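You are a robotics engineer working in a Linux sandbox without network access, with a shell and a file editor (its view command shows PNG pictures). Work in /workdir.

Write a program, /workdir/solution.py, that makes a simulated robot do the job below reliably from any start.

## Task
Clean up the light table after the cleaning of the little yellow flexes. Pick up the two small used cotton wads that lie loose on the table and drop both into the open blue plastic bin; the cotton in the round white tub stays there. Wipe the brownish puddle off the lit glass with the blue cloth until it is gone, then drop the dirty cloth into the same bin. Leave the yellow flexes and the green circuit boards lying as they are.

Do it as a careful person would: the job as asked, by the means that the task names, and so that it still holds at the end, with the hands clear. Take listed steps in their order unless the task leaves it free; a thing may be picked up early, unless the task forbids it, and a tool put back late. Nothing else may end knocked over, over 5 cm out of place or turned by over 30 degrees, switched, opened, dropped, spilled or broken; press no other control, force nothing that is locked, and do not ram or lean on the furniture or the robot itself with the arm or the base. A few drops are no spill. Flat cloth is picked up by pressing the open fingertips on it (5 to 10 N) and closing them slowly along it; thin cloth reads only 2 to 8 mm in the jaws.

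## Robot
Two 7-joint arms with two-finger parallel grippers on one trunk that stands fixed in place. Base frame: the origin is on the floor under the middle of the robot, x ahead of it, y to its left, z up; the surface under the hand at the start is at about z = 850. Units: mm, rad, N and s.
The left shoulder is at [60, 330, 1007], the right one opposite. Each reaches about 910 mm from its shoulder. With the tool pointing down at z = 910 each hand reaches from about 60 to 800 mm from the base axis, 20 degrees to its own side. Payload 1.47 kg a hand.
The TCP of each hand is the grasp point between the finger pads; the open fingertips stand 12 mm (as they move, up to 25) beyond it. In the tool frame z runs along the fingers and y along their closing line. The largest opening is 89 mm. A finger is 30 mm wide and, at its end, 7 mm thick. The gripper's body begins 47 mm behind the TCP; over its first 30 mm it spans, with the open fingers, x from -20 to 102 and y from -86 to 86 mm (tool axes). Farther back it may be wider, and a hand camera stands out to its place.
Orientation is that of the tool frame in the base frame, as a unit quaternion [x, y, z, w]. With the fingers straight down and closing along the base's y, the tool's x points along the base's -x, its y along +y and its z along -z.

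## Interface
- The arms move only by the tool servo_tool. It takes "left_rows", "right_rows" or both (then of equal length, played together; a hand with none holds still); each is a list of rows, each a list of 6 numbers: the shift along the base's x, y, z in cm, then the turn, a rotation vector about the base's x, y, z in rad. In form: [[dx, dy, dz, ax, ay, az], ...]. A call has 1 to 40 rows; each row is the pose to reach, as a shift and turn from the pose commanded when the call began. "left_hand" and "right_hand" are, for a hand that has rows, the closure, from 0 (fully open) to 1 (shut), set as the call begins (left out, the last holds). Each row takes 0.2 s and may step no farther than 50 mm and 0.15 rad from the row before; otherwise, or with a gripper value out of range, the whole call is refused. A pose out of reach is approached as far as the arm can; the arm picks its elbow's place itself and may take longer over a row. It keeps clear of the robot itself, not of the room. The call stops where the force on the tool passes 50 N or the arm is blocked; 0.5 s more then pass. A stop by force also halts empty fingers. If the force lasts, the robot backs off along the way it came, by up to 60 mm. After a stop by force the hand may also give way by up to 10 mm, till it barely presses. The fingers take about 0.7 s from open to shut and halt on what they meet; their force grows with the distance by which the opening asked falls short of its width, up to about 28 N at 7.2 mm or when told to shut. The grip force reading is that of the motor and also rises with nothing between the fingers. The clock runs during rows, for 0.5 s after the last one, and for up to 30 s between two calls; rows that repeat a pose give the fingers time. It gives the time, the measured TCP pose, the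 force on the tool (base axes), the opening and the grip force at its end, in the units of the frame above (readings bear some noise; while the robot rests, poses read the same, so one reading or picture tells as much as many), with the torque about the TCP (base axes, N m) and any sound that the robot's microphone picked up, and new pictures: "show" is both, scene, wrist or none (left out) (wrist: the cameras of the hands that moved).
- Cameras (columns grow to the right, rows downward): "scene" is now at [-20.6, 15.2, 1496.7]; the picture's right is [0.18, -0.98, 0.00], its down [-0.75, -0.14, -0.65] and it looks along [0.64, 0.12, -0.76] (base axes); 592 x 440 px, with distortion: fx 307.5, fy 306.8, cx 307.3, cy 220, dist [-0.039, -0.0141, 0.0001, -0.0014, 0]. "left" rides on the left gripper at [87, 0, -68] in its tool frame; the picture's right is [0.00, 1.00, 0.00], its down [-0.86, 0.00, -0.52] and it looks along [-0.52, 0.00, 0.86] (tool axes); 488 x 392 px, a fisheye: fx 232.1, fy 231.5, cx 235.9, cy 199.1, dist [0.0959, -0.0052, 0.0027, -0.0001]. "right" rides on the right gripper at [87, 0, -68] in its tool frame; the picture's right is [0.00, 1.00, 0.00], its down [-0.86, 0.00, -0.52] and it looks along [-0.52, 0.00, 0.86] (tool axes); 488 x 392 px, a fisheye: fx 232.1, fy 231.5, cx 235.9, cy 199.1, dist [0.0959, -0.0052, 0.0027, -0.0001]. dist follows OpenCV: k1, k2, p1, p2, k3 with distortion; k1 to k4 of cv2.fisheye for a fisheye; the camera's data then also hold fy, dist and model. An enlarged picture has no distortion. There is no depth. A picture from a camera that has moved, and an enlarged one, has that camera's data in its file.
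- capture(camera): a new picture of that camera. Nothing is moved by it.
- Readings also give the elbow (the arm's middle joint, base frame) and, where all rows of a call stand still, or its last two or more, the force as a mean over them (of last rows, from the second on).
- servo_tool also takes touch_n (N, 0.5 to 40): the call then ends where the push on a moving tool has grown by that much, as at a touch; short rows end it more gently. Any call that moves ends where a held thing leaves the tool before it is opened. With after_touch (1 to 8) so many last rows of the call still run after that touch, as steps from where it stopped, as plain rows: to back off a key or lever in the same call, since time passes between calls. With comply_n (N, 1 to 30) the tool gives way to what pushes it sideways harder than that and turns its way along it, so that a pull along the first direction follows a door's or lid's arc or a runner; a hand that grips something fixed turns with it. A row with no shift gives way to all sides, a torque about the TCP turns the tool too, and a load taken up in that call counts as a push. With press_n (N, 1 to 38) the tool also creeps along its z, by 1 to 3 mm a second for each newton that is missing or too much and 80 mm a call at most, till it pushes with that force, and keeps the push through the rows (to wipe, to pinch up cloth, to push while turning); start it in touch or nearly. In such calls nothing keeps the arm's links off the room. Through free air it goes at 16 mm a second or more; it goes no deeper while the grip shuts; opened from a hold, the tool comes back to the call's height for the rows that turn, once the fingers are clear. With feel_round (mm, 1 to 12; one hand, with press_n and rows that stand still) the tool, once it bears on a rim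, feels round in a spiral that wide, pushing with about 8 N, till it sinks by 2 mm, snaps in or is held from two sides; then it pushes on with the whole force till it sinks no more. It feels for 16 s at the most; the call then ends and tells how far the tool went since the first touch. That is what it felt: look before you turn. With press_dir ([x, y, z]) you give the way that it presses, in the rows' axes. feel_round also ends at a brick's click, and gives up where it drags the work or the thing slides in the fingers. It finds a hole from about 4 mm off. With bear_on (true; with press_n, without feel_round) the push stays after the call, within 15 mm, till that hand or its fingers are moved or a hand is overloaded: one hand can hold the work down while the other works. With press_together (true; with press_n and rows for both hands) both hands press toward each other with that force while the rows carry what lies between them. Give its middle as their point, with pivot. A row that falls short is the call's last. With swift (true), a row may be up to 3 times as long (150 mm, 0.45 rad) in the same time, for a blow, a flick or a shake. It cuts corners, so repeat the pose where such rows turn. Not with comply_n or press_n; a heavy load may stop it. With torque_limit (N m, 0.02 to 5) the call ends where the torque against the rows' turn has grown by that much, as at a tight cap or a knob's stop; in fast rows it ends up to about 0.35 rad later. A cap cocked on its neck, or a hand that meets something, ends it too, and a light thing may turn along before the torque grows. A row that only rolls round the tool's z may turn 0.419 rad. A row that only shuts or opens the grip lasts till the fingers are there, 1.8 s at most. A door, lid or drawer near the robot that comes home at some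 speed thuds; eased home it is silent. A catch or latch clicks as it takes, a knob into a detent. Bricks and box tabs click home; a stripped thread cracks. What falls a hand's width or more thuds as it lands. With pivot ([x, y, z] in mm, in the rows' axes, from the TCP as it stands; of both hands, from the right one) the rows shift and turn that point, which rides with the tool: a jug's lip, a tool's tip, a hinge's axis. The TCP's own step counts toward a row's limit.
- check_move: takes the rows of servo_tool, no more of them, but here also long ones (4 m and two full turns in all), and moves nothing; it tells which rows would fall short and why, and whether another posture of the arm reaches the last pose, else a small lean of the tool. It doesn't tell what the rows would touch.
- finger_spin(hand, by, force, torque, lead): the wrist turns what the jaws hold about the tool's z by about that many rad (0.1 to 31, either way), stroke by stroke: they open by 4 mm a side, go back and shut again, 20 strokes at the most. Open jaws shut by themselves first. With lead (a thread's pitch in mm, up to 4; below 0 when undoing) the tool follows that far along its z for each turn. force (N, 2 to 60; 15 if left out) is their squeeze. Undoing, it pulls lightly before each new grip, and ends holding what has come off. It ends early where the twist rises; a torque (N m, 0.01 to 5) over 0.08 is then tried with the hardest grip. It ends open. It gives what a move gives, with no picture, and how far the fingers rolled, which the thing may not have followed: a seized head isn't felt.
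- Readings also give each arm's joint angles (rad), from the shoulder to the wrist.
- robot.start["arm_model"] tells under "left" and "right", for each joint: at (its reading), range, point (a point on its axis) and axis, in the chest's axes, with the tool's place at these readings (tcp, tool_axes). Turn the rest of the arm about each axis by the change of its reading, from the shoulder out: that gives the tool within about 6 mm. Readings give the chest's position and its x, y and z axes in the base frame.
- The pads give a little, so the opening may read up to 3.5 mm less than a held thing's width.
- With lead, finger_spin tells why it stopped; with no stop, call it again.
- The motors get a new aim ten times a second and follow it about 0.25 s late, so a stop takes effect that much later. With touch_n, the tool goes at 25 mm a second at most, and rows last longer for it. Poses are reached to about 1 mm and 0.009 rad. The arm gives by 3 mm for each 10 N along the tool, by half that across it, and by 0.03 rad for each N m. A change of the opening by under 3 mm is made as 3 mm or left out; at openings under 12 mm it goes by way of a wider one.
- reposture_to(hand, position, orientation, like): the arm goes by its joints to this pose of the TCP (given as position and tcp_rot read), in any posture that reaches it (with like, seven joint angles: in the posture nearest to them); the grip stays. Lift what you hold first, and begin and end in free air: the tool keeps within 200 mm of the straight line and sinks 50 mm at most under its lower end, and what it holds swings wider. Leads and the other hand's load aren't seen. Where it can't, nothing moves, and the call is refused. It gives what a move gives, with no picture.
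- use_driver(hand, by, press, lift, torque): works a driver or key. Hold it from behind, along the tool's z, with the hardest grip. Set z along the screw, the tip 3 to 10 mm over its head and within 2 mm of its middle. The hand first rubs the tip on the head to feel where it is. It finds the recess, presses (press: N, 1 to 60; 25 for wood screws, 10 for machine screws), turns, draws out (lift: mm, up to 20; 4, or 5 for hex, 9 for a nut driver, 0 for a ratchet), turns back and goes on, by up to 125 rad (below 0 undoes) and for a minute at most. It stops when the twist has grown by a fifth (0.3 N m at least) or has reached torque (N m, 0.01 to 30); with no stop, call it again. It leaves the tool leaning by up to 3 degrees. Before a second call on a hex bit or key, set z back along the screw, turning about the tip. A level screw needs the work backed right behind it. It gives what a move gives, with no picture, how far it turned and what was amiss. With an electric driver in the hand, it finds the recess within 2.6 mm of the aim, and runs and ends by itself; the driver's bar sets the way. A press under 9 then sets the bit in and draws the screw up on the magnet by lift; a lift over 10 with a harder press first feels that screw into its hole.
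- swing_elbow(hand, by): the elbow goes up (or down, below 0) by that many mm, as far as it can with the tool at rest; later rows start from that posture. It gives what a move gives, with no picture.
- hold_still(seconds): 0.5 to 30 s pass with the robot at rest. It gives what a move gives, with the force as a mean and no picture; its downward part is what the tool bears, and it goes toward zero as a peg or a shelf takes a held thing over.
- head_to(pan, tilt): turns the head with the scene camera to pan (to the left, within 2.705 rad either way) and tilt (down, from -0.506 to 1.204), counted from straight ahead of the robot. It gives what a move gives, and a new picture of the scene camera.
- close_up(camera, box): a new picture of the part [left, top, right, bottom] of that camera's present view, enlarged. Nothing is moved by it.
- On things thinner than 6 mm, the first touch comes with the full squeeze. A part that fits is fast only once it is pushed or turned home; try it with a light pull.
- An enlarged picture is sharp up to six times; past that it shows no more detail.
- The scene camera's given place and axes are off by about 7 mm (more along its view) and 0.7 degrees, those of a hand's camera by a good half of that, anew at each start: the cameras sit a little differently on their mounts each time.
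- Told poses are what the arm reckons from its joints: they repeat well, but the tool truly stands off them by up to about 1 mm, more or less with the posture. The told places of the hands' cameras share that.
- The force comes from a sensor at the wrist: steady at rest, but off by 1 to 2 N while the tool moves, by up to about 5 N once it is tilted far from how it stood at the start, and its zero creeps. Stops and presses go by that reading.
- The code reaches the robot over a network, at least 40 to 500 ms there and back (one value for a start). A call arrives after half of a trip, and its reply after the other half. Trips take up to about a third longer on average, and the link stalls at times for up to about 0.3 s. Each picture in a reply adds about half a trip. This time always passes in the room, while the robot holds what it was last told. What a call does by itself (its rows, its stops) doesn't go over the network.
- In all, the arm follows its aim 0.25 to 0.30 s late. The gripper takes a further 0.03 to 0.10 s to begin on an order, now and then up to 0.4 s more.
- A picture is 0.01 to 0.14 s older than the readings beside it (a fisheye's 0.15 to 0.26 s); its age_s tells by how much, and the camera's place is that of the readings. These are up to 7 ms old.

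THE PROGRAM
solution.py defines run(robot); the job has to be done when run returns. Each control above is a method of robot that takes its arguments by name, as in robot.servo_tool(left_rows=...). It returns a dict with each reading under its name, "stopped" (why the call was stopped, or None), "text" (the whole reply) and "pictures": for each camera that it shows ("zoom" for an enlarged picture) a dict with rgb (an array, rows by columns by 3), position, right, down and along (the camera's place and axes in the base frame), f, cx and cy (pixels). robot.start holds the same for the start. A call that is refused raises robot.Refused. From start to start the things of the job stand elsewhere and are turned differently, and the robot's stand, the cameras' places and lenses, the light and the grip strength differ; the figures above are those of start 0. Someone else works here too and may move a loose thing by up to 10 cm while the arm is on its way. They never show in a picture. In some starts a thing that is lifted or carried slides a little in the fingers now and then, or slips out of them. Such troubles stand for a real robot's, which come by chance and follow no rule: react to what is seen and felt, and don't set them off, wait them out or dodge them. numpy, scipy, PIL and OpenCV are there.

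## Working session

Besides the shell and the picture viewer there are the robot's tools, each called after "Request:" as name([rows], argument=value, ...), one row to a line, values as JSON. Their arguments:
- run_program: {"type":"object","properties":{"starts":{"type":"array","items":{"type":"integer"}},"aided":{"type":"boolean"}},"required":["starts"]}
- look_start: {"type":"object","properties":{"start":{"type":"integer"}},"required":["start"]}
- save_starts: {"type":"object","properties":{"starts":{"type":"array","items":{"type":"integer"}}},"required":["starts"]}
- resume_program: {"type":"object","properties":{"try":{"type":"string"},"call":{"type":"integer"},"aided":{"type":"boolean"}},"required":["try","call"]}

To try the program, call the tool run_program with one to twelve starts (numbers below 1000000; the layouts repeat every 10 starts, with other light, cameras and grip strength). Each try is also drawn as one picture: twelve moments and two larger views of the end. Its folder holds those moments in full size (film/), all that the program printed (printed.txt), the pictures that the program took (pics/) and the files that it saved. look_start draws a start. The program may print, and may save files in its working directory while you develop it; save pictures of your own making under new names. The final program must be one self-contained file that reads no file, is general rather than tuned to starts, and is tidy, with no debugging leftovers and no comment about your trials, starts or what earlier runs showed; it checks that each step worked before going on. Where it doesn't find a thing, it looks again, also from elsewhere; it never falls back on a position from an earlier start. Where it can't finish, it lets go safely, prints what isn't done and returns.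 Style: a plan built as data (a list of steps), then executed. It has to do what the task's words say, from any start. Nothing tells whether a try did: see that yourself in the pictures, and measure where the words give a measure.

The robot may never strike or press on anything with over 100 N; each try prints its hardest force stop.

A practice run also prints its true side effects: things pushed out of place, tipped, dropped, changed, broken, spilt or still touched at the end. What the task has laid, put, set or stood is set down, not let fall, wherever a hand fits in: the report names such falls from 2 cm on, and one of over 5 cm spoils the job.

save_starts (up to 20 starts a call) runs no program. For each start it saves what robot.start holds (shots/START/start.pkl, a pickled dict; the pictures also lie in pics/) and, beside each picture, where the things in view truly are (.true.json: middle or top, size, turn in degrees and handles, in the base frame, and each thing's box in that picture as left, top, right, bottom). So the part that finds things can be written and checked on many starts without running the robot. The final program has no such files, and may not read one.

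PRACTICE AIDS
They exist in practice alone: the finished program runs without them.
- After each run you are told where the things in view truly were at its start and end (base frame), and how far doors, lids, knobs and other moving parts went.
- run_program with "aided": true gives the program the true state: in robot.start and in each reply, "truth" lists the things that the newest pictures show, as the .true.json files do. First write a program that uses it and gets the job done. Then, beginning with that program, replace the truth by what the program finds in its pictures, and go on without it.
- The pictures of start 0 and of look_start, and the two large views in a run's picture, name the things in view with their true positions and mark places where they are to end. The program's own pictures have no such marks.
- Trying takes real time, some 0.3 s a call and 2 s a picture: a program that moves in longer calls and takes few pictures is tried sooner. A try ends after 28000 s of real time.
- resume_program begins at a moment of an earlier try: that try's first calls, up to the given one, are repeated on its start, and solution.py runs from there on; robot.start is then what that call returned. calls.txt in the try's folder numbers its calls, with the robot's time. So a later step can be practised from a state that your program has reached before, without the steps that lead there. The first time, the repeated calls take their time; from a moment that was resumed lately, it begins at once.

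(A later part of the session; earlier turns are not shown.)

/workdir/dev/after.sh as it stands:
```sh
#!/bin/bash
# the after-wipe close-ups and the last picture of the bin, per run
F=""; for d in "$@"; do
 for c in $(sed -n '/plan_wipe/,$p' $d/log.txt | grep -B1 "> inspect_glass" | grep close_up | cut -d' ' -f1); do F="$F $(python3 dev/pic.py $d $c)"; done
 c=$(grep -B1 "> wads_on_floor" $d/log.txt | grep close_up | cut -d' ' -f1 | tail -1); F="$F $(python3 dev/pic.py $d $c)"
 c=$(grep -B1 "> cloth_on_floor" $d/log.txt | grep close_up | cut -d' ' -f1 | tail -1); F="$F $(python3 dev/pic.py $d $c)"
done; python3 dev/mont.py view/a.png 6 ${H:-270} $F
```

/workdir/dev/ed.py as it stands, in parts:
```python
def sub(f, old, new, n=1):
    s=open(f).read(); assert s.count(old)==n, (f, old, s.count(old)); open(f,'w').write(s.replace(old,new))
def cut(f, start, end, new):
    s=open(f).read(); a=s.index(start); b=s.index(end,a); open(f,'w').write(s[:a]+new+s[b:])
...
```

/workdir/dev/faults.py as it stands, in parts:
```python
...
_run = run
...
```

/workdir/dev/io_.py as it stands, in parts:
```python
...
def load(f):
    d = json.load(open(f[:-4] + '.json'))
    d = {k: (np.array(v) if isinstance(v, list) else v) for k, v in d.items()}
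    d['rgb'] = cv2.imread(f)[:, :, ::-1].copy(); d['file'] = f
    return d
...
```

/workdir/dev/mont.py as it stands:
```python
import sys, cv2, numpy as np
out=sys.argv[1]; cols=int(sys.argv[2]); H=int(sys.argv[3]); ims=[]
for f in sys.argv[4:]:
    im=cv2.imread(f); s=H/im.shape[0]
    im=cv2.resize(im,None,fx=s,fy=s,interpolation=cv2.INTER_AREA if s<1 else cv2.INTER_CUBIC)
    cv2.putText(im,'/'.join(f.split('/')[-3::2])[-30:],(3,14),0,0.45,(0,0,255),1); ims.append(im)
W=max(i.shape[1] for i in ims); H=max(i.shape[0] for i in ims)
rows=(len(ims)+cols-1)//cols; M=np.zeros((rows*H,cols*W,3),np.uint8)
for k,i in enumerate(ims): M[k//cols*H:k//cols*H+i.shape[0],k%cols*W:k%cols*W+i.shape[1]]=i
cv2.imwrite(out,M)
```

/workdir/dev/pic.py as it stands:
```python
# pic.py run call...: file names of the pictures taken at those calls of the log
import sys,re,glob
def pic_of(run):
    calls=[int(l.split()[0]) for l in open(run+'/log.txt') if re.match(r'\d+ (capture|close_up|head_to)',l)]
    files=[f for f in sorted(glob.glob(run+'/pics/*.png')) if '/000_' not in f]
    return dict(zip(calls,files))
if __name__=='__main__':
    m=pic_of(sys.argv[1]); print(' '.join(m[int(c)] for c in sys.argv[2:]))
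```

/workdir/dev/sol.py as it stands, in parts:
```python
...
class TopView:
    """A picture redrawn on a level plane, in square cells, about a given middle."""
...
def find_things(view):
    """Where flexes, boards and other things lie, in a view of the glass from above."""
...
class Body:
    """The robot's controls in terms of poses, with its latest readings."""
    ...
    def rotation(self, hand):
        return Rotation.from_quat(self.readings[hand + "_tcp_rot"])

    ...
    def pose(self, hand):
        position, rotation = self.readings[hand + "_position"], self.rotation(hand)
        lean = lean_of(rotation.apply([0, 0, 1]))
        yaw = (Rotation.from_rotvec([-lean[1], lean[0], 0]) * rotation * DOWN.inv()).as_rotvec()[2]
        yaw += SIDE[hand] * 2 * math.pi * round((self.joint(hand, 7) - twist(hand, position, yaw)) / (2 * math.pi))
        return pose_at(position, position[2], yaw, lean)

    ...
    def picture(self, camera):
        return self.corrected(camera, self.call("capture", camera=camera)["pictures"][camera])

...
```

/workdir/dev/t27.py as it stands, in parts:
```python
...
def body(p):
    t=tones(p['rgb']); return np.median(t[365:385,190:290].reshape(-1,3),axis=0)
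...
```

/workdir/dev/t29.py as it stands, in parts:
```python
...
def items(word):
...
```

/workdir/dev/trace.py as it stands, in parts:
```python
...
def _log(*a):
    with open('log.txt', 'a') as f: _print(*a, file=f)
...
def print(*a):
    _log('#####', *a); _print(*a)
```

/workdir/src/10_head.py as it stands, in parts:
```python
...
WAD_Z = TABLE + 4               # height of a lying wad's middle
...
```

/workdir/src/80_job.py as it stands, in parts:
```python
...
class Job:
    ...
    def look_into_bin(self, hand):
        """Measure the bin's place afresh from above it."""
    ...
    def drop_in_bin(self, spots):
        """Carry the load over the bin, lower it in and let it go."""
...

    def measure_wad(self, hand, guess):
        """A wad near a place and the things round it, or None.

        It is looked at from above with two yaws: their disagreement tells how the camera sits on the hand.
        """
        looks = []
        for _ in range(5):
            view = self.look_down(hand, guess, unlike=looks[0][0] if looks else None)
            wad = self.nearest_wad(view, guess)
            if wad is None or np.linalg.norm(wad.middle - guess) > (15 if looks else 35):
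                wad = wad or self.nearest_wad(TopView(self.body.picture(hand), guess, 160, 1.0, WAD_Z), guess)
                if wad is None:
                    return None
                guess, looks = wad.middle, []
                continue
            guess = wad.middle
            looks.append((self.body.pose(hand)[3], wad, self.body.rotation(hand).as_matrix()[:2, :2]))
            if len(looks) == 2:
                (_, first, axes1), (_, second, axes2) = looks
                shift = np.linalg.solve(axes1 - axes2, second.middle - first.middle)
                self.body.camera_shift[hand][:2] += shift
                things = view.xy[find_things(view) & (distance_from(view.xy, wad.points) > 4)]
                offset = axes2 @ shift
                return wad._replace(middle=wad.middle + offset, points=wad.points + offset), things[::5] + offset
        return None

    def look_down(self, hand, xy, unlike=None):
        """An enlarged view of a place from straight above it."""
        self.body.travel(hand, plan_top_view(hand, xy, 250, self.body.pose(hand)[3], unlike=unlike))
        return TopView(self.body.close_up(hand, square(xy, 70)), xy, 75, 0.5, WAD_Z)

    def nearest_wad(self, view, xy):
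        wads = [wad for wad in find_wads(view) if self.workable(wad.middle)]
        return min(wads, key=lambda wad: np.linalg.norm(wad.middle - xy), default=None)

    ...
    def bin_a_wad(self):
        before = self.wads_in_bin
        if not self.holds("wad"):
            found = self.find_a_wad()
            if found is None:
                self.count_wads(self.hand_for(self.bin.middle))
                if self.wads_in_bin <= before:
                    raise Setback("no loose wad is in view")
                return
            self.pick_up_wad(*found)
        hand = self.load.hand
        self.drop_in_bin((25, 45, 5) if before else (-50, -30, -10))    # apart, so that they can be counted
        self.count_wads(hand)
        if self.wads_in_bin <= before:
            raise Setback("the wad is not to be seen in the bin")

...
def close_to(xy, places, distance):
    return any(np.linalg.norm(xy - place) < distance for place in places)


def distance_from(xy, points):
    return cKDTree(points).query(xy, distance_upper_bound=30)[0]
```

```bash
cd /workdir && cat src/40_bin.py src/50_glass.py
```

```text
# ---------------------------------------------------------------- finding the bin and the cloth

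def bin_blue(tone):
    _, red, blue = np.moveaxis(tone, -1, 0)
    return (blue > 0.5) & (blue - red > 0.75) & (blue + 0.56 * red > 0.33)


def cloth_blue(tone):
    light, red, blue = np.moveaxis(tone, -1, 0)
    return (light > 3.5) & (blue > 0.34) & (red < -0.26) & (blue - red > 0.64) & ~bin_blue(tone)


class Bin:
    """The bin's place on the table; its heading points along it, out of its low end."""

    def __init__(self, x, y, heading):
        self.middle, self.heading = np.array([x, y]), heading
        self.axes = np.array([[math.cos(heading), math.sin(heading)], [-math.sin(heading), math.cos(heading)]])

    def local(self, xy):
        return (np.asarray(xy)[..., :2] - self.middle) @ self.axes.T

    def world(self, local):
        return np.asarray(local) @ self.axes + self.middle

    def is_near(self, other, distance):
        """Whether another place is that near, a turn counted at 100 mm from the middle."""
        return np.linalg.norm(other.middle - self.middle) + 100 * abs(math.sin(other.heading - self.heading)) < distance

    def holds(self, xy, margin=0.0):
        return (np.abs(self.local(xy)) < np.array([BIN_LENGTH, BIN_WIDTH]) / 2 + margin).all(axis=-1)

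    def distance(self, points):
        """Distance of points from the bin's walls."""
        beyond = np.abs(self.local(points)) - np.array([BIN_LENGTH, BIN_WIDTH]) / 2
        level = np.linalg.norm(np.maximum(beyond, 0), axis=-1) + np.maximum(-beyond.max(axis=-1) - BIN_WALL, 0)
        return np.hypot(level, np.maximum(points[..., 2] - RIM, 0))

    def corners(self, margin=0.0):
        half = np.array([BIN_LENGTH, BIN_WIDTH]) / 2 + margin
        return self.world(np.array([[1, 1], [-1, 1], [-1, -1], [1, -1]]) * half)

    def hides(self, eye, xy, margin=5.0):
        """Which places on the table the bin hides from an eye."""
        foot = self.corners(margin)
        rim = eye[:2] + (foot - eye[:2]) * (eye[2] - TABLE) / max(eye[2] - RIM, 5)
        sides = ConvexHull(np.vstack([foot, rim])).equations
        return (xy @ sides[:, :2].T + sides[:, 2] < 0).all(axis=-1)

    def faces(self):
        """Outlines of the four walls."""
        corners = self.corners()
        share = np.linspace(0, 1, 7)[:-1, None]
        loops = [at_height(corners, TABLE)]
        for k, top in enumerate([RIM, RIM, RIM, TABLE + BIN_LIP]):
            a, b = corners[k], corners[(k + 1) % 4]
            loops.append(np.array([[*a, TABLE], [*b, TABLE], [*b, top], [*a, top]]))
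        loops = np.array(loops)
        edges = loops[:, :, None] + share * (np.roll(loops, -1, axis=1) - loops)[:, :, None]
        return edges.reshape(len(loops), -1, 3)


def point_at(pic, u, v, z):
    """Where the ray through a pixel meets a height."""
    def miss(xy):
        column, row = project(pic, at_height(xy, z))
        return (column - u) ** 2 + (row - v) ** 2
    ahead = pic["position"] + pic["along"] * (z - pic["position"][2]) / pic["along"][2]
    simplex = ahead[:2] + np.array([[0, 0], [60, 0], [0, 60]])
    return minimize(miss, ahead[:2], method="Nelder-Mead", options={"initial_simplex": simplex}).x


class BinFit:
    """The bin's outline laid over the deep blue of a picture.

    A place is x, y, heading, and how much farther off the camera is than it is said to be.
    Where a cloth hangs from the camera's hand, that part of the picture is left out.
    """

    def __init__(self, pic, cloth_hangs=False):
        self.pic = pic
        tone = cv2.GaussianBlur(tones(pic["rgb"]), (0, 0), 1.2)
        v, u = np.indices(tone.shape[:2])
        veiled = cloth_hangs & (v > pic["cy"] - 0.47 * pic["f"]) & (np.abs(u - pic["cx"]) < 0.6 * pic["f"])
        clear = in_the_clear(pic, u, v) & ~veiled
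        parts = blobs(opened(bin_blue(tone) & clear, 2), 1200)
        self.blue = bin_blue(tone) & clear & (grown(parts[0], 25) if parts else False)
        self.worth = np.where(self.blue, 1.0, -1.0 * (clear & ~opened(cloth_blue(tone), 2))).astype(np.float32)

    def misfit(self, place):
        """From -1 for a perfect fit upward."""
        toward = np.r_[place[:2], RIM] - self.pic["position"]
        outline = Bin(*place[:3]).faces() + place[3] * toward / np.linalg.norm(toward)
        drawn = np.zeros(self.worth.shape, np.uint8)
        for u, v in zip(*project(self.pic, outline)):
            if (u > -900).sum() > 2:
                cv2.fillPoly(drawn, [np.rint(np.c_[u, v][u > -900] * 16).astype(np.int32)], 1, shift=4)
        return 3e-5 * place[3] ** 2 - float(self.worth[drawn > 0].sum()) / max(self.blue.sum(), 1)

    def refine(self, place, stride):
        simplex = np.vstack([place, place + np.diag([stride, stride, stride / 100, 5])])
        return minimize(self.misfit, place, method="Nelder-Mead",
                        options={"initial_simplex": simplex, "xatol": 0.2, "fatol": 2e-4})


def find_bin(pic):
    """The bin in a picture that shows all of it, or None."""
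    fit = BinFit(pic)
    if not fit.blue.any():
        return None
    row, column = ndimage.center_of_mass(fit.blue)
    middle = point_at(pic, column, row, TABLE + BIN_HEIGHT / 2)
    guesses = sorted((np.r_[middle, heading, 0] for heading in np.arange(16) * math.pi / 8), key=fit.misfit)[:4]
    best = min((fit.refine(guess, 20) for guess in guesses), key=lambda result: result.fun)
    best = min((fit.refine(best.x + [0, 0, turn, 0], 6) for turn in (0, math.pi)), key=lambda result: result.fun)
    return Bin(*best.x[:3]) if best.fun < -0.7 else None


def refit_bin(pic, bin_, cloth_hangs):
    """The bin in a picture of a part of it, sought near its known place; or None."""
    fit, place = BinFit(pic, cloth_hangs), np.r_[bin_.middle, bin_.heading, 0]
    best = fit.refine(fit.refine(place, 16).x, 6)
    if best.fun > -0.7:
        return None
    return bin_ if fit.misfit(place) < best.fun + 0.05 else Bin(*best.x[:3])


def cloth_shows(view, bin_):
    """Where blue shows beside the bin: a deep one, even in dark folds, or a paler one over a broad stretch."""
    light, red, blue = np.moveaxis(view.tones, -1, 0)
    deep = (light > 3.1) & (blue > 0.4) & (red < -0.2) & (blue - red > 0.68)
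    pale = (light > 3.7) & (blue > 0.3) & (red < -0.13) & (blue - red > 0.52) & ~view.lit()
    return (deep | opened(pale, 22 / view.cell)) & view.seen & ~bin_.hides(view.eye, view.xy, 12)


def find_cloths(view, bin_):
    """The places covered by each thing in a top view that may be the cloth, the largest first."""
    mask = cv2.morphologyEx(cloth_shows(view, bin_).astype(np.uint8), cv2.MORPH_CLOSE, disc(2))
    return [view.xy[ndimage.binary_fill_holes(part)]
            for part in blobs(opened(mask, 7 / view.cell), 2200 / view.cell ** 2)
            if np.median(view.tones[part, 0]) > 3.38]


def wads_on_floor(view, floor):
    """How many wads lie on the bin's floor: small patches that are redder and greyer than all round them."""
    light, red, blue = np.moveaxis(view.tones, -1, 0)
    redder, greyer = (cv2.morphologyEx(layer, cv2.MORPH_TOPHAT, disc(19))
                      for layer in (light + (2 * red - blue) / 3, red - blue))
    patches = blobs(opened(floor & (redder > 0.4) & (greyer > 0.3) & (blue - red < 0.8), 3), 100)
    return sum(1 + (patch.sum() * view.cell ** 2 > 540) for patch in patches
               if np.median((blue - red)[patch]) < 1.1 * np.median(greyer[patch]))


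def cloth_on_floor(view, floor):
    """Whether the cloth lies in the bin: both are blue, but the cloth has dark folds and the floor is smooth."""
    folds = cv2.morphologyEx(view.tones[..., 0], cv2.MORPH_BLACKHAT, disc(8 / view.cell)) > 0.13
    return (folds & ~grown(~floor, 16 / view.cell)).sum() * view.cell ** 2 > 1100


def cloth_over_rim(view, bin_):
    """Whether some of the cloth shows on or outside the bin's rim, in a view from above the bin."""
    outside = cloth_blue(view.tones) & view.seen & ~bin_.holds(view.xy, 25)
    return bool(blobs(opened(outside, 6 / view.cell), 600 / view.cell ** 2))

# ---------------------------------------------------------------- finding the puddle and what lies about

def find_liquid(view):
    """Where brownish liquid tints the lit glass: it is darker and less blue than the glass round it."""
    light, red, blue = np.moveaxis(view.tones, -1, 0)
    lit = view.lit()
    if lit.sum() * view.cell ** 2 < 4000:
        return np.zeros_like(lit)
    glass = lit & (light >= np.percentile(light[lit], 35))
    glass_light, glass_red, glass_blue = np.median(view.tones[glass], axis=0)
    washed_out = np.median(view.rgb[glass, 2]) > 245
    warm = blue - red < max(glass_blue - glass_red - 0.11, 0.17 if washed_out else -1)
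    dimmer = (light < glass_light - 0.12) & (light > glass_light - 0.6)
    tinted = view.seen & dimmer & warm & (blue > -0.12) & (red > min(glass_red - 0.03, -0.12))
    return opened(tinted, 2.5 / view.cell)


def find_specks(view):
    """Where small, faint rests of liquid are darker and warmer than the lit glass just beside them."""
    light, red, blue = np.moveaxis(view.tones, -1, 0)
    darker, warmer = (cv2.morphologyEx(layer, cv2.MORPH_BLACKHAT, disc(6 / view.cell)) for layer in (light, blue - red))
    return (darker + warmer > 0.08) & (warmer > 0.02) & ~grown(~view.lit(), 4 / view.cell)


def find_things(view):
    """Where flexes, boards and other things lie, in a view of the glass from above."""
    _, red, blue = np.moveaxis(view.tones, -1, 0)
    lit = view.lit()
    on_glass = ndimage.binary_closing(np.pad(lit, 40, mode="edge"), disc(6), int(round(3 / view.cell)))
    on_glass = on_glass[40:-40, 40:-40] & ~lit
    yellow_or_green = (blue < -0.45) | ((red < -0.3) & (blue < 0.15))
    return opened(view.seen & (on_glass | yellow_or_green) & ~bin_blue(view.tones) & ~find_liquid(view),
                  1 / view.cell)
```

```bash
cd /workdir && cat > dev/t38.py <<'EOF'
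import re, glob, numpy as np
out=[]
seen=set()
for f in sorted(glob.glob('runs/*/log.txt')):
    start=f.split('start')[1].split('/')[0]
    lines=open(f).read().split('\n')
    looks=[]; hand=None; yaw=None; done=set()
    for l in lines:
        m=re.match(r'\d+ t=\S+ (?:servo|swing) (left|right) .*p=\[([^\]]*)\] \[([^\]]*)\]',l)
        if m:
            hand=m[1]; p=np.array(m[2].split(),float); yaw=float(m[3].split()[0]); continue
        m=re.match(r'\s+> find_wads \[Wad\(\[([^\]]*)\]',l)
        if m and hand and abs(p[2]-1032)<25:
            looks.append((hand,yaw,np.array(m[1].split(),float)))
        if '> measure_wad' in l:
            if len(looks)>=2 and looks[-1][0] not in done:
                for a,b in zip(looks,looks[1:]):
                    if abs(a[1]-b[1])>1.4 and a[0]==b[0]:
                        d=np.linalg.norm(a[2]-b[2]); s=d/(2*abs(np.sin((a[1]-b[1])/2)))
                        if (start,a[0]) not in seen: out.append((s,d,start,a[0])); seen.add((start,a[0]))
                        done.add(a[0]); break
            looks=[]
out.sort()
print(len(out)); print(np.round([o[0] for o in out],1)); print(out[-5:])
print('rms per axis',np.sqrt(np.mean([o[0]**2 for o in out])/2))
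EOF
python3 dev/t38.py; dev/after.sh runs/030_start{734210,58121,902342,417563,263785,681906,349127,875438}
```

```text
88
[ 0.7  1.   1.   1.1  1.1  1.2  1.3  1.4  1.6  1.6  1.7  1.7  1.8  1.8
  1.8  2.2  2.2  2.2  2.3  2.3  2.3  2.4  2.4  2.5  2.8  2.8  2.8  3.
  3.1  3.1  3.2  3.2  3.2  3.3  3.3  3.4  3.5  3.5  3.6  3.6  3.7  3.8
  3.8  3.8  3.8  3.8  3.9  3.9  3.9  4.   4.1  4.1  4.2  4.2  4.2  4.3
  4.3  4.3  4.5  4.5  4.8  4.9  5.   5.1  5.1  5.1  5.2  5.3  5.4  5.5
  5.6  5.6  5.6  5.8  5.8  6.   6.   6.1  6.1  6.2  6.5  6.5  6.6  6.7
  7.4  7.7  8.4 11. ]
[(np.float64(6.710876489763134), np.float64(9.486832980505138), '51', 'right'), (np.float64(7.404083842512221), np.float64(10.519030373565784), '0', 'right'), (np.float64(7.656229170916528), np.float64(10.768936809174827), '30', 'right'), (np.float64(8.391478706227689), np.float64(11.921828718783026), '902342', 'left'), (np.float64(10.981579931840281), np.float64(15.601602481796549), '875438', 'left')]
rms per axis 3.0737059411242456
```

View /workdir/view/a.png

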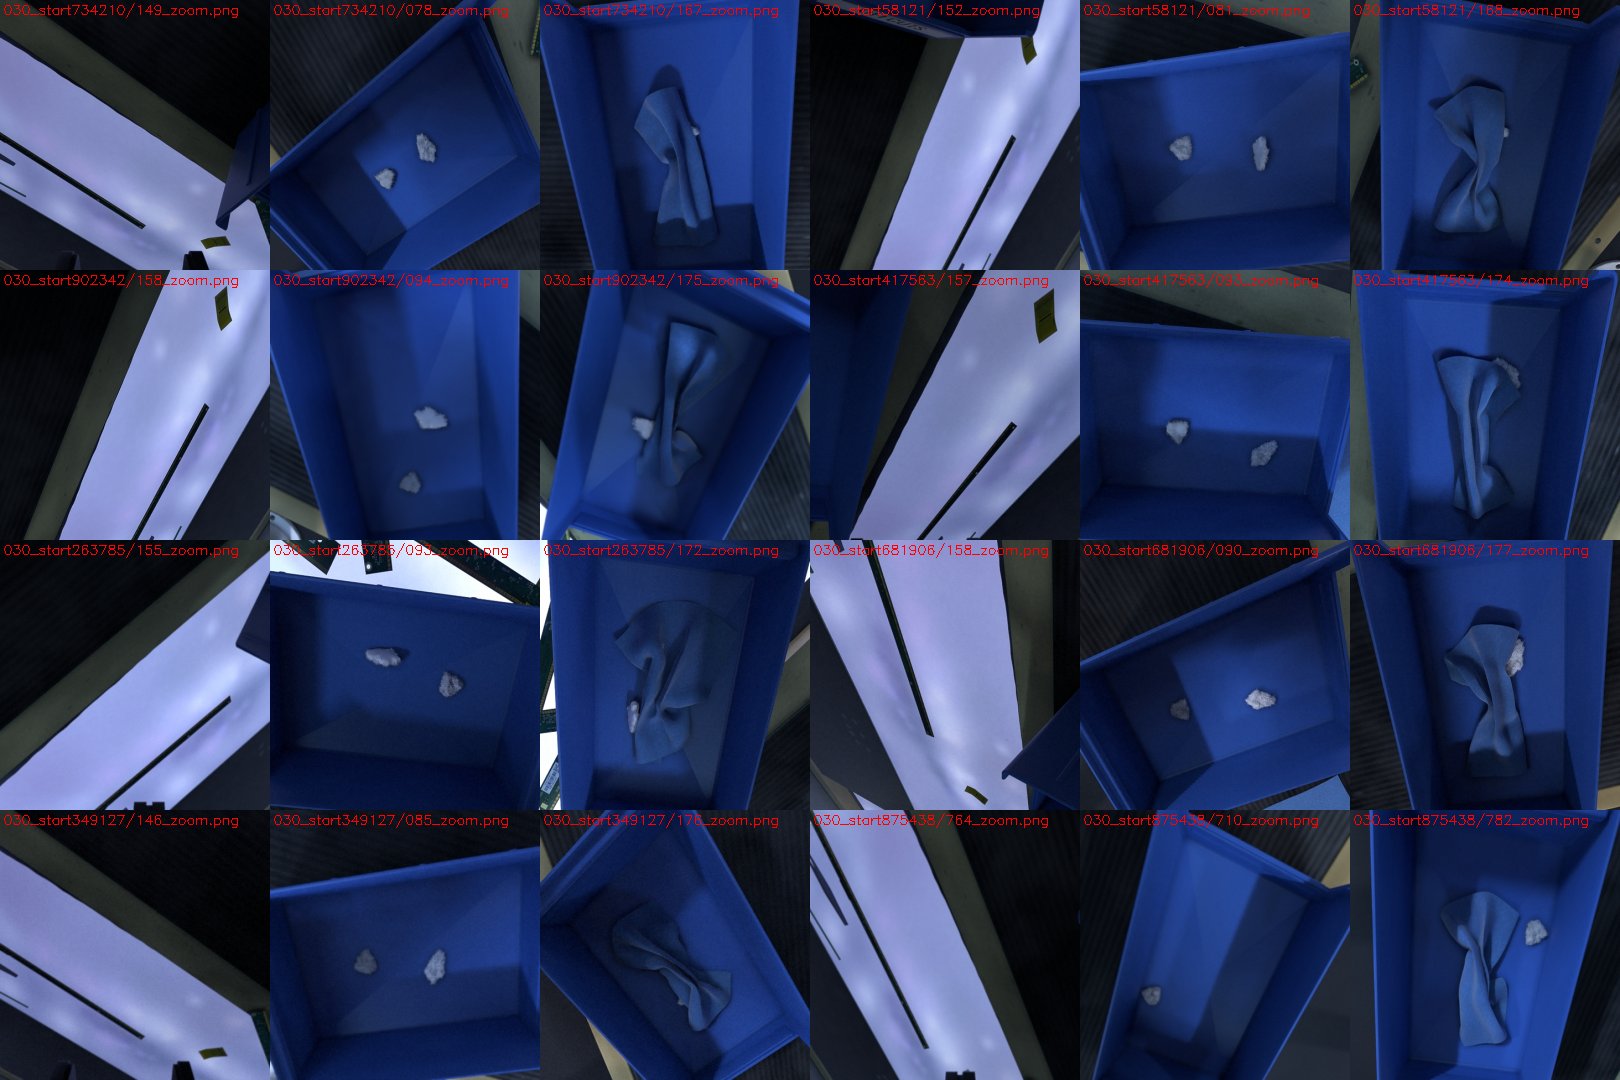

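```bash
cd /workdir && cp -r src dev/src_v5 && cat > /tmp/e1.py <<'EOF'
import sys; sys.path.insert(0,'dev')
from ed import *
cut(J, '    def measure_wad(self, hand, guess):', '    def look_down(', '''    def measure_wad(self, hand, guess):
        """A wad near a place and the things round it, or None.

        It is looked at from above with two yaws: their disagreement tells how the camera sits on the hand.
        A large disagreement counts only when it repeats, for the wad may have been moved between the looks.
        """
        yaw, axes, shifts = None, None, [np.zeros(2)]
        for _ in range(7):
            view = self.look_down(hand, guess, unlike=yaw)
            wad = self.nearest_wad(view, guess)
            if wad is None or np.linalg.norm(wad.middle - guess) > 40:
                wad = wad or self.nearest_wad(TopView(self.body.picture(hand), guess, 160, 1.0, WAD_Z), guess)
                if wad is None:
                    return None
                guess, yaw, axes = wad.middle, None, None
                continue
            axes_before, axes = axes, self.body.rotation(hand).as_matrix()[:2, :2]
            if axes_before is not None:
                shift = np.linalg.solve(axes_before - axes, wad.middle - guess)
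                if close_to(shift, shifts, 6):
                    self.body.camera_shift[hand][:2] += shift
                    things = view.xy[find_things(view) & (distance_from(view.xy, wad.points) > 4)]
                    offset = axes @ shift
                    return wad._replace(middle=wad.middle + offset, points=wad.points + offset), things[::5] + offset
                shifts.append(shift)
            guess, yaw = wad.middle, self.body.pose(hand)[3]
        return None

''')
sub(J, '''        hand = self.load.hand
        self.drop_in_bin((25, 45, 5)''', '''        hand = self.load.hand
        self.look_into_bin(hand)
        self.drop_in_bin((25, 45, 5)''')
EOF
python3 /tmp/e1.py && cat dev/ed.py && sed -n '/def measure_wad/,/def nearest_wad/p' src/80_job.py && dev/build.sh trace && cat dev/build.sh
```

```text
def sub(f, old, new, n=1):
    s=open(f).read(); assert s.count(old)==n, (f, old, s.count(old)); open(f,'w').write(s.replace(old,new))
def cut(f, start, end, new):
    s=open(f).read(); a=s.index(start); b=s.index(end,a); open(f,'w').write(s[:a]+new+s[b:])
H,PI,WA,BI,GL,G,P,B,J,PL=['src/'+n+'.py' for n in '10_head 20_pictures 30_wads 40_bin 50_glass 60_geometry 65_planning 70_body 80_job 90_plan'.split()]
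    def measure_wad(self, hand, guess):
        """A wad near a place and the things round it, or None.

        It is looked at from above with two yaws: their disagreement tells how the camera sits on the hand.
        A large disagreement counts only when it repeats, for the wad may have been moved between the looks.
        """
        yaw, axes, shifts = None, None, [np.zeros(2)]
        for _ in range(7):
            view = self.look_down(hand, guess, unlike=yaw)
            wad = self.nearest_wad(view, guess)
            if wad is None or np.linalg.norm(wad.middle - guess) > 40:
                wad = wad or self.nearest_wad(TopView(self.body.picture(hand), guess, 160, 1.0, WAD_Z), guess)
                if wad is None:
                    return None
                guess, yaw, axes = wad.middle, None, None
                continue
            axes_before, axes = axes, self.body.rotation(hand).as_matrix()[:2, :2]
            if axes_before is not None:
                shift = np.linalg.solve(axes_before - axes, wad.middle - guess)
                if close_to(shift, shifts, 6):
                    self.body.camera_shift[hand][:2] += shift
                    things = view.xy[find_things(view) & (distance_from(view.xy, wad.points) > 4)]
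                    offset = axes @ shift
                    return wad._replace(middle=wad.middle + offset, points=wad.points + offset), things[::5] + offset
                shifts.append(shift)
            guess, yaw = wad.middle, self.body.pose(hand)[3]
        return None

    def look_down(self, hand, xy, unlike=None):
        """An enlarged view of a place from straight above it."""
        self.body.travel(hand, plan_top_view(hand, xy, 250, self.body.pose(hand)[3], unlike=unlike))
        return TopView(self.body.close_up(hand, square(xy, 70)), xy, 75, 0.5, WAD_Z)

    def nearest_wad(self, view, xy):
#!/bin/bash
# build.sh: dev/sol.py only; build.sh trace: solution.py with the trace; build.sh faults a,b: with faults; build.sh go: plain solution.py
cd /workdir; cat src/[0-9]*.py > dev/sol.py; python3 -m py_compile dev/sol.py || exit 1
[ "$1" = go ] && cp dev/sol.py solution.py
[ "$1" = trace ] && cat dev/sol.py dev/trace.py > solution.py
[ "$1" = faults ] && { cat dev/sol.py dev/trace.py dev/faults.py; echo "FAULTS = '$2'.split(',')"; } > solution.py
true
```

```bash
cd /workdir && cat dev/faults.py; cat dev/res.sh; cat dev/lg.sh
```

```text
# development faults
_run = run
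def run(robot):
    rng = np.random.default_rng(int(robot.start['pictures']['scene']['rgb'].astype(np.int64).sum()))
    todo = set(FAULTS)
    jobs = []
    init = Job.__init__
    def grab(self, robot): init(self, robot); jobs.append(self)
    Job.__init__ = grab
    def spill(body, hand, what):
        _log('!!!!! FAULT', what); body.grip(hand, 40, rows=4); body.grip(hand, 0, rows=4)
    fly, move = Body.fly, Body.move
    count = {'wad': 0, 'cloth': 0, 'wipe': 0}
    when = {'wad': rng.integers(1, 3), 'cloth': rng.integers(1, 4), 'wipe': rng.integers(2, 12)}
    def bad_fly(self, hand, pose, *a, **k):
        load = jobs[0].load
        if load and load.hand == hand and load.name + '_slip' in todo:
            count[load.name] += 1
            if count[load.name] == when[load.name]:
                todo.discard(load.name + '_slip'); now = self.pose(hand)
                move(self, hand, [now + (pose - now) * rng.uniform(0.05, 0.7)], 25); spill(self, hand, load.name + ' slips')
        return fly(self, hand, pose, *a, **k)
    def bad_move(self, hand, poses, *a, **k):
        if k.get('press_n') == 6 and 'wipe_slip' in todo:
            count['wipe'] += 1
            if count['wipe'] == when['wipe']:
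                todo.discard('wipe_slip'); _log('!!!!! FAULT cloth slips while wiping')
                now = self.pose(hand); self.grip(hand, 20); move(self, hand, [backed_off(now, 45)], 10); self.grip(hand, 0, rows=4); move(self, hand, [backed_off(now, 3)], 5, touch_n=4)
        return move(self, hand, poses, *a, **k)
    Body.fly, Body.move = bad_fly, bad_move
    measure = Job.measure_wad
    skip = [rng.integers(0, 2)]
    def bad_measure(self, hand, guess):
        r = measure(self, hand, guess)
        if r and 'wad_moved' in todo:
            skip[0] -= 1
            if skip[0] < 0:
                todo.discard('wad_moved')
                for _ in range(50):
                    d = rng.uniform(12, 100) * unit(rng.uniform(0, 6.28))
                    if not self.bin.holds(r[0].middle + d, 30) and self.workable(r[0].middle + d) and distance_from(r[0].middle + d, r[1]) > 28: break
                _log('!!!!! FAULT wad believed off by', d.round()); r = r[0]._replace(middle=r[0].middle + d, points=r[0].points + d), r[1]
        return r
    Job.measure_wad = bad_measure
    look = Job.look_into_bin
    looks = [rng.integers(1, 6)]
    def bad_look(self, hand):
        look(self, hand); looks[0] -= 1
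        if looks[0] == 0 and 'bin_moved' in todo:
            d = rng.uniform(25, 100) * unit(rng.uniform(0, 6.28)); _log('!!!!! FAULT bin believed off by', d.round())
            self.bin = Bin(*(self.bin.middle + d), self.bin.heading + rng.normal() * 0.15)
    Job.look_into_bin = bad_look
    _run(robot)
#!/bin/bash
for d in "$@"; do echo "== $d $(tail -1 $d/calls.txt)"; grep "#####" $d/log.txt | grep -v "Done:" | uniq -c; python3 - $d <<'P'
import re,sys
J=[[float(x) for x in m.split(',')] for m in re.findall(r' j=\[([^\]]*)\]',open(sys.argv[1]+'/log.txt').read())]
el=[int(x) for x in re.findall(r' el=(\d+)',open(sys.argv[1]+'/log.txt').read())]
print('   max|j1,j3,j7|',[max(abs(j[k]) for j in J) for k in (0,2,6)],'min elbow',min(el))
P
done
#!/bin/bash
# short view of a log: no plain moves, no joint angles
f=$1/log.txt; shift
grep -v "TRUTH microfibre\|close_up\|capture" $f | sed -e 's/ j=\[[^]]*\]//' -e 's/stopped in row [0-9]* ([a-z]* hand): the force on the tool changed.*/TOUCH/' -e "s/\(_hand': 0\.[0-9][0-9]\)[0-9]*/\1/" -e 's/\(\.[0-9][0-9]\)[0-9][0-9]*/\1/g' | cut -c1-${W:-170}
```

Request:
run_program(starts=[875438])

```text
start 875438: the program ran to its end; ended at 289 s after 142 calls; force stops 0; side effects: none; picture: runs/031_start875438/film.png
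truly, at the start (base frame, mm): used cotton wad middle [530.0, -211.0, 853.0]; parts bin middle [262.0, 62.0, 912.0], turned 8.0 degrees; cotton wad middle [608.0, 110.0, 854.0]; microfibre cloth middle [343.0, -252.0, 851.0], its own corners [[266.0, -178.0, 851.0], [270.0, -325.0, 851.0], [417.0, -325.0, 851.0], [413.0, -178.0, 851.0]], 100% lying open; driver flex middle [597.0, 153.0, 850.0], turned -28.0 degrees; middle of the flex middle [608.0, 147.0, 850.0], turned to 0.0 degrees (shut 0.0, open 80.0); curled end of the flex middle [620.0, 141.0, 852.0], turned to 1.3 degrees (shut 0.0, open 80.0)
truly, at the end (base frame, mm): used cotton wad middle [234.0, 132.0, 858.0]; parts bin middle [262.0, 62.0, 912.0], turned 8.0 degrees; cotton wad middle [244.0, 40.0, 858.0]; microfibre cloth middle [258.0, 73.0, 865.0], its own corners [[228.0, 0.0, 855.0], [283.0, 24.0, 855.0], [277.0, 141.0, 855.0], [247.0, 133.0, 862.0]], 37% lying open; driver flex middle [499.0, 514.0, 850.0], turned -18.0 degrees; middle of the flex middle [512.0, 510.0, 850.0], turned to 0.0 degrees (shut 0.0, open 80.0); curled end of the flex middle [525.0, 506.0, 852.0], turned to 1.3 degrees (shut 0.0, open 80.0); curled end of the flex middle [539.0, -425.0, 856.0], turned to 1.3 degrees (shut 0.0, open 80.0); middle of the flex middle [540.0, -412.0, 854.0], turned to 0.0 degrees (shut 0.0, open 80.0); driver flex middle [541.0, -399.0, 854.0], turned -94.0 degrees; clear flex box middle [555.0, -410.0, 864.0], turned -90.0 degrees; curled end of the flex middle [573.0, -423.0, 856.0], turned to 1.3 degrees (shut 0.0, open 80.0); middle of the flex middle [572.0, -410.0, 854.0], turned to 0.0 degrees (shut 0.0, open 80.0); driver flex middle [571.0, -397.0, 854.0], turned -87.0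 degrees; notched circuit board middle [564.0, 522.0, 851.0], turned -79.0 degrees
truly, parts that move: middle of the flex turns from 0 (shut) to 80 (open) degrees: 0 at the start, 0 to 0 on the way, 0 at the end; curled end of the flex turns from 0 (shut) to 80 (open) degrees: 1.3 at the start, 1.3 to 1.3 on the way, 1.3 at the end; middle of the flex turns from 0 (shut) to 80 (open) degrees: 0 at the start, 0 to 0 on the way, 0 at the end; curled end of the flex turns from 0 (shut) to 80 (open) degrees: 1.3 at the start, 1.3 to 1.3 on the way, 1.3 at the end; curled end of the flex turns from 0 (shut) to 80 (open) degrees: 1.3 at the start, 1.3 to 1.3 on the way, 1.3 at the end; curled end of the flex turns from 0 (shut) to 80 (open) degrees: 1.3 at the start, 1.3 to 1.3 on the way, 1.3 at the end; middle of the flex turns from 0 (shut) to 80 (open) degrees: 0 at the start, 0 to 0 on the way, 0 at the end; tweezer leg turns from 0 (shut) to 4 (open) degrees: -0 at the start, -0 to -0 on the way, -0 at the end
Done: the bin is found.
Done: the first cotton wad is in the bin.
Done: the second cotton wad is in the bin.
Done: the puddle is wiped off the glass.
Done: the cloth is in the bin.
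Done: the hands are clear.
```

```bash
cd /workdir && python3 - <<'EOF'
import sys; sys.path.insert(0,'dev')
from ed import *
sub('dev/faults.py', '''    _run(robot)
''', '''    if 'cam' in todo:
        def some(size):
            v = rng.normal(size=3); return v / np.linalg.norm(v) * size
        off = {c: (some(18 if c == 'scene' else 11), some(math.radians(1.6 if c == 'scene' else 0.9))) for c in ('scene', 'left', 'right')}
        _log('!!!!! FAULT cameras', {c: (d.round(1).tolist(), np.degrees(r).round(2).tolist()) for c, (d, r) in off.items()})
        def spoil(body, camera, pic):
            frame = Rotation.identity() if camera == 'scene' else body.rotation(camera)
            d, r = off[camera]; turn = Rotation.from_rotvec(frame.apply(r))
            return dict(pic, position=np.asarray(pic['position']) + frame.apply(d), **{a: turn.apply(pic[a]) for a in ('right', 'down', 'along')})
        corrected, turn_head = Body.corrected, Body.turn_head
        Body.corrected = lambda self, camera, pic: corrected(self, camera, spoil(self, camera, pic))
        def bad_head(self, pan, tilt):
            self.head_picture = spoil(self, 'scene', turn_head(self, pan, tilt)); return self.head_picture
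        Body.turn_head = bad_head
    _run(robot)
''')
EOF
dev/build.sh faults cam
```

```text
(no output)
```

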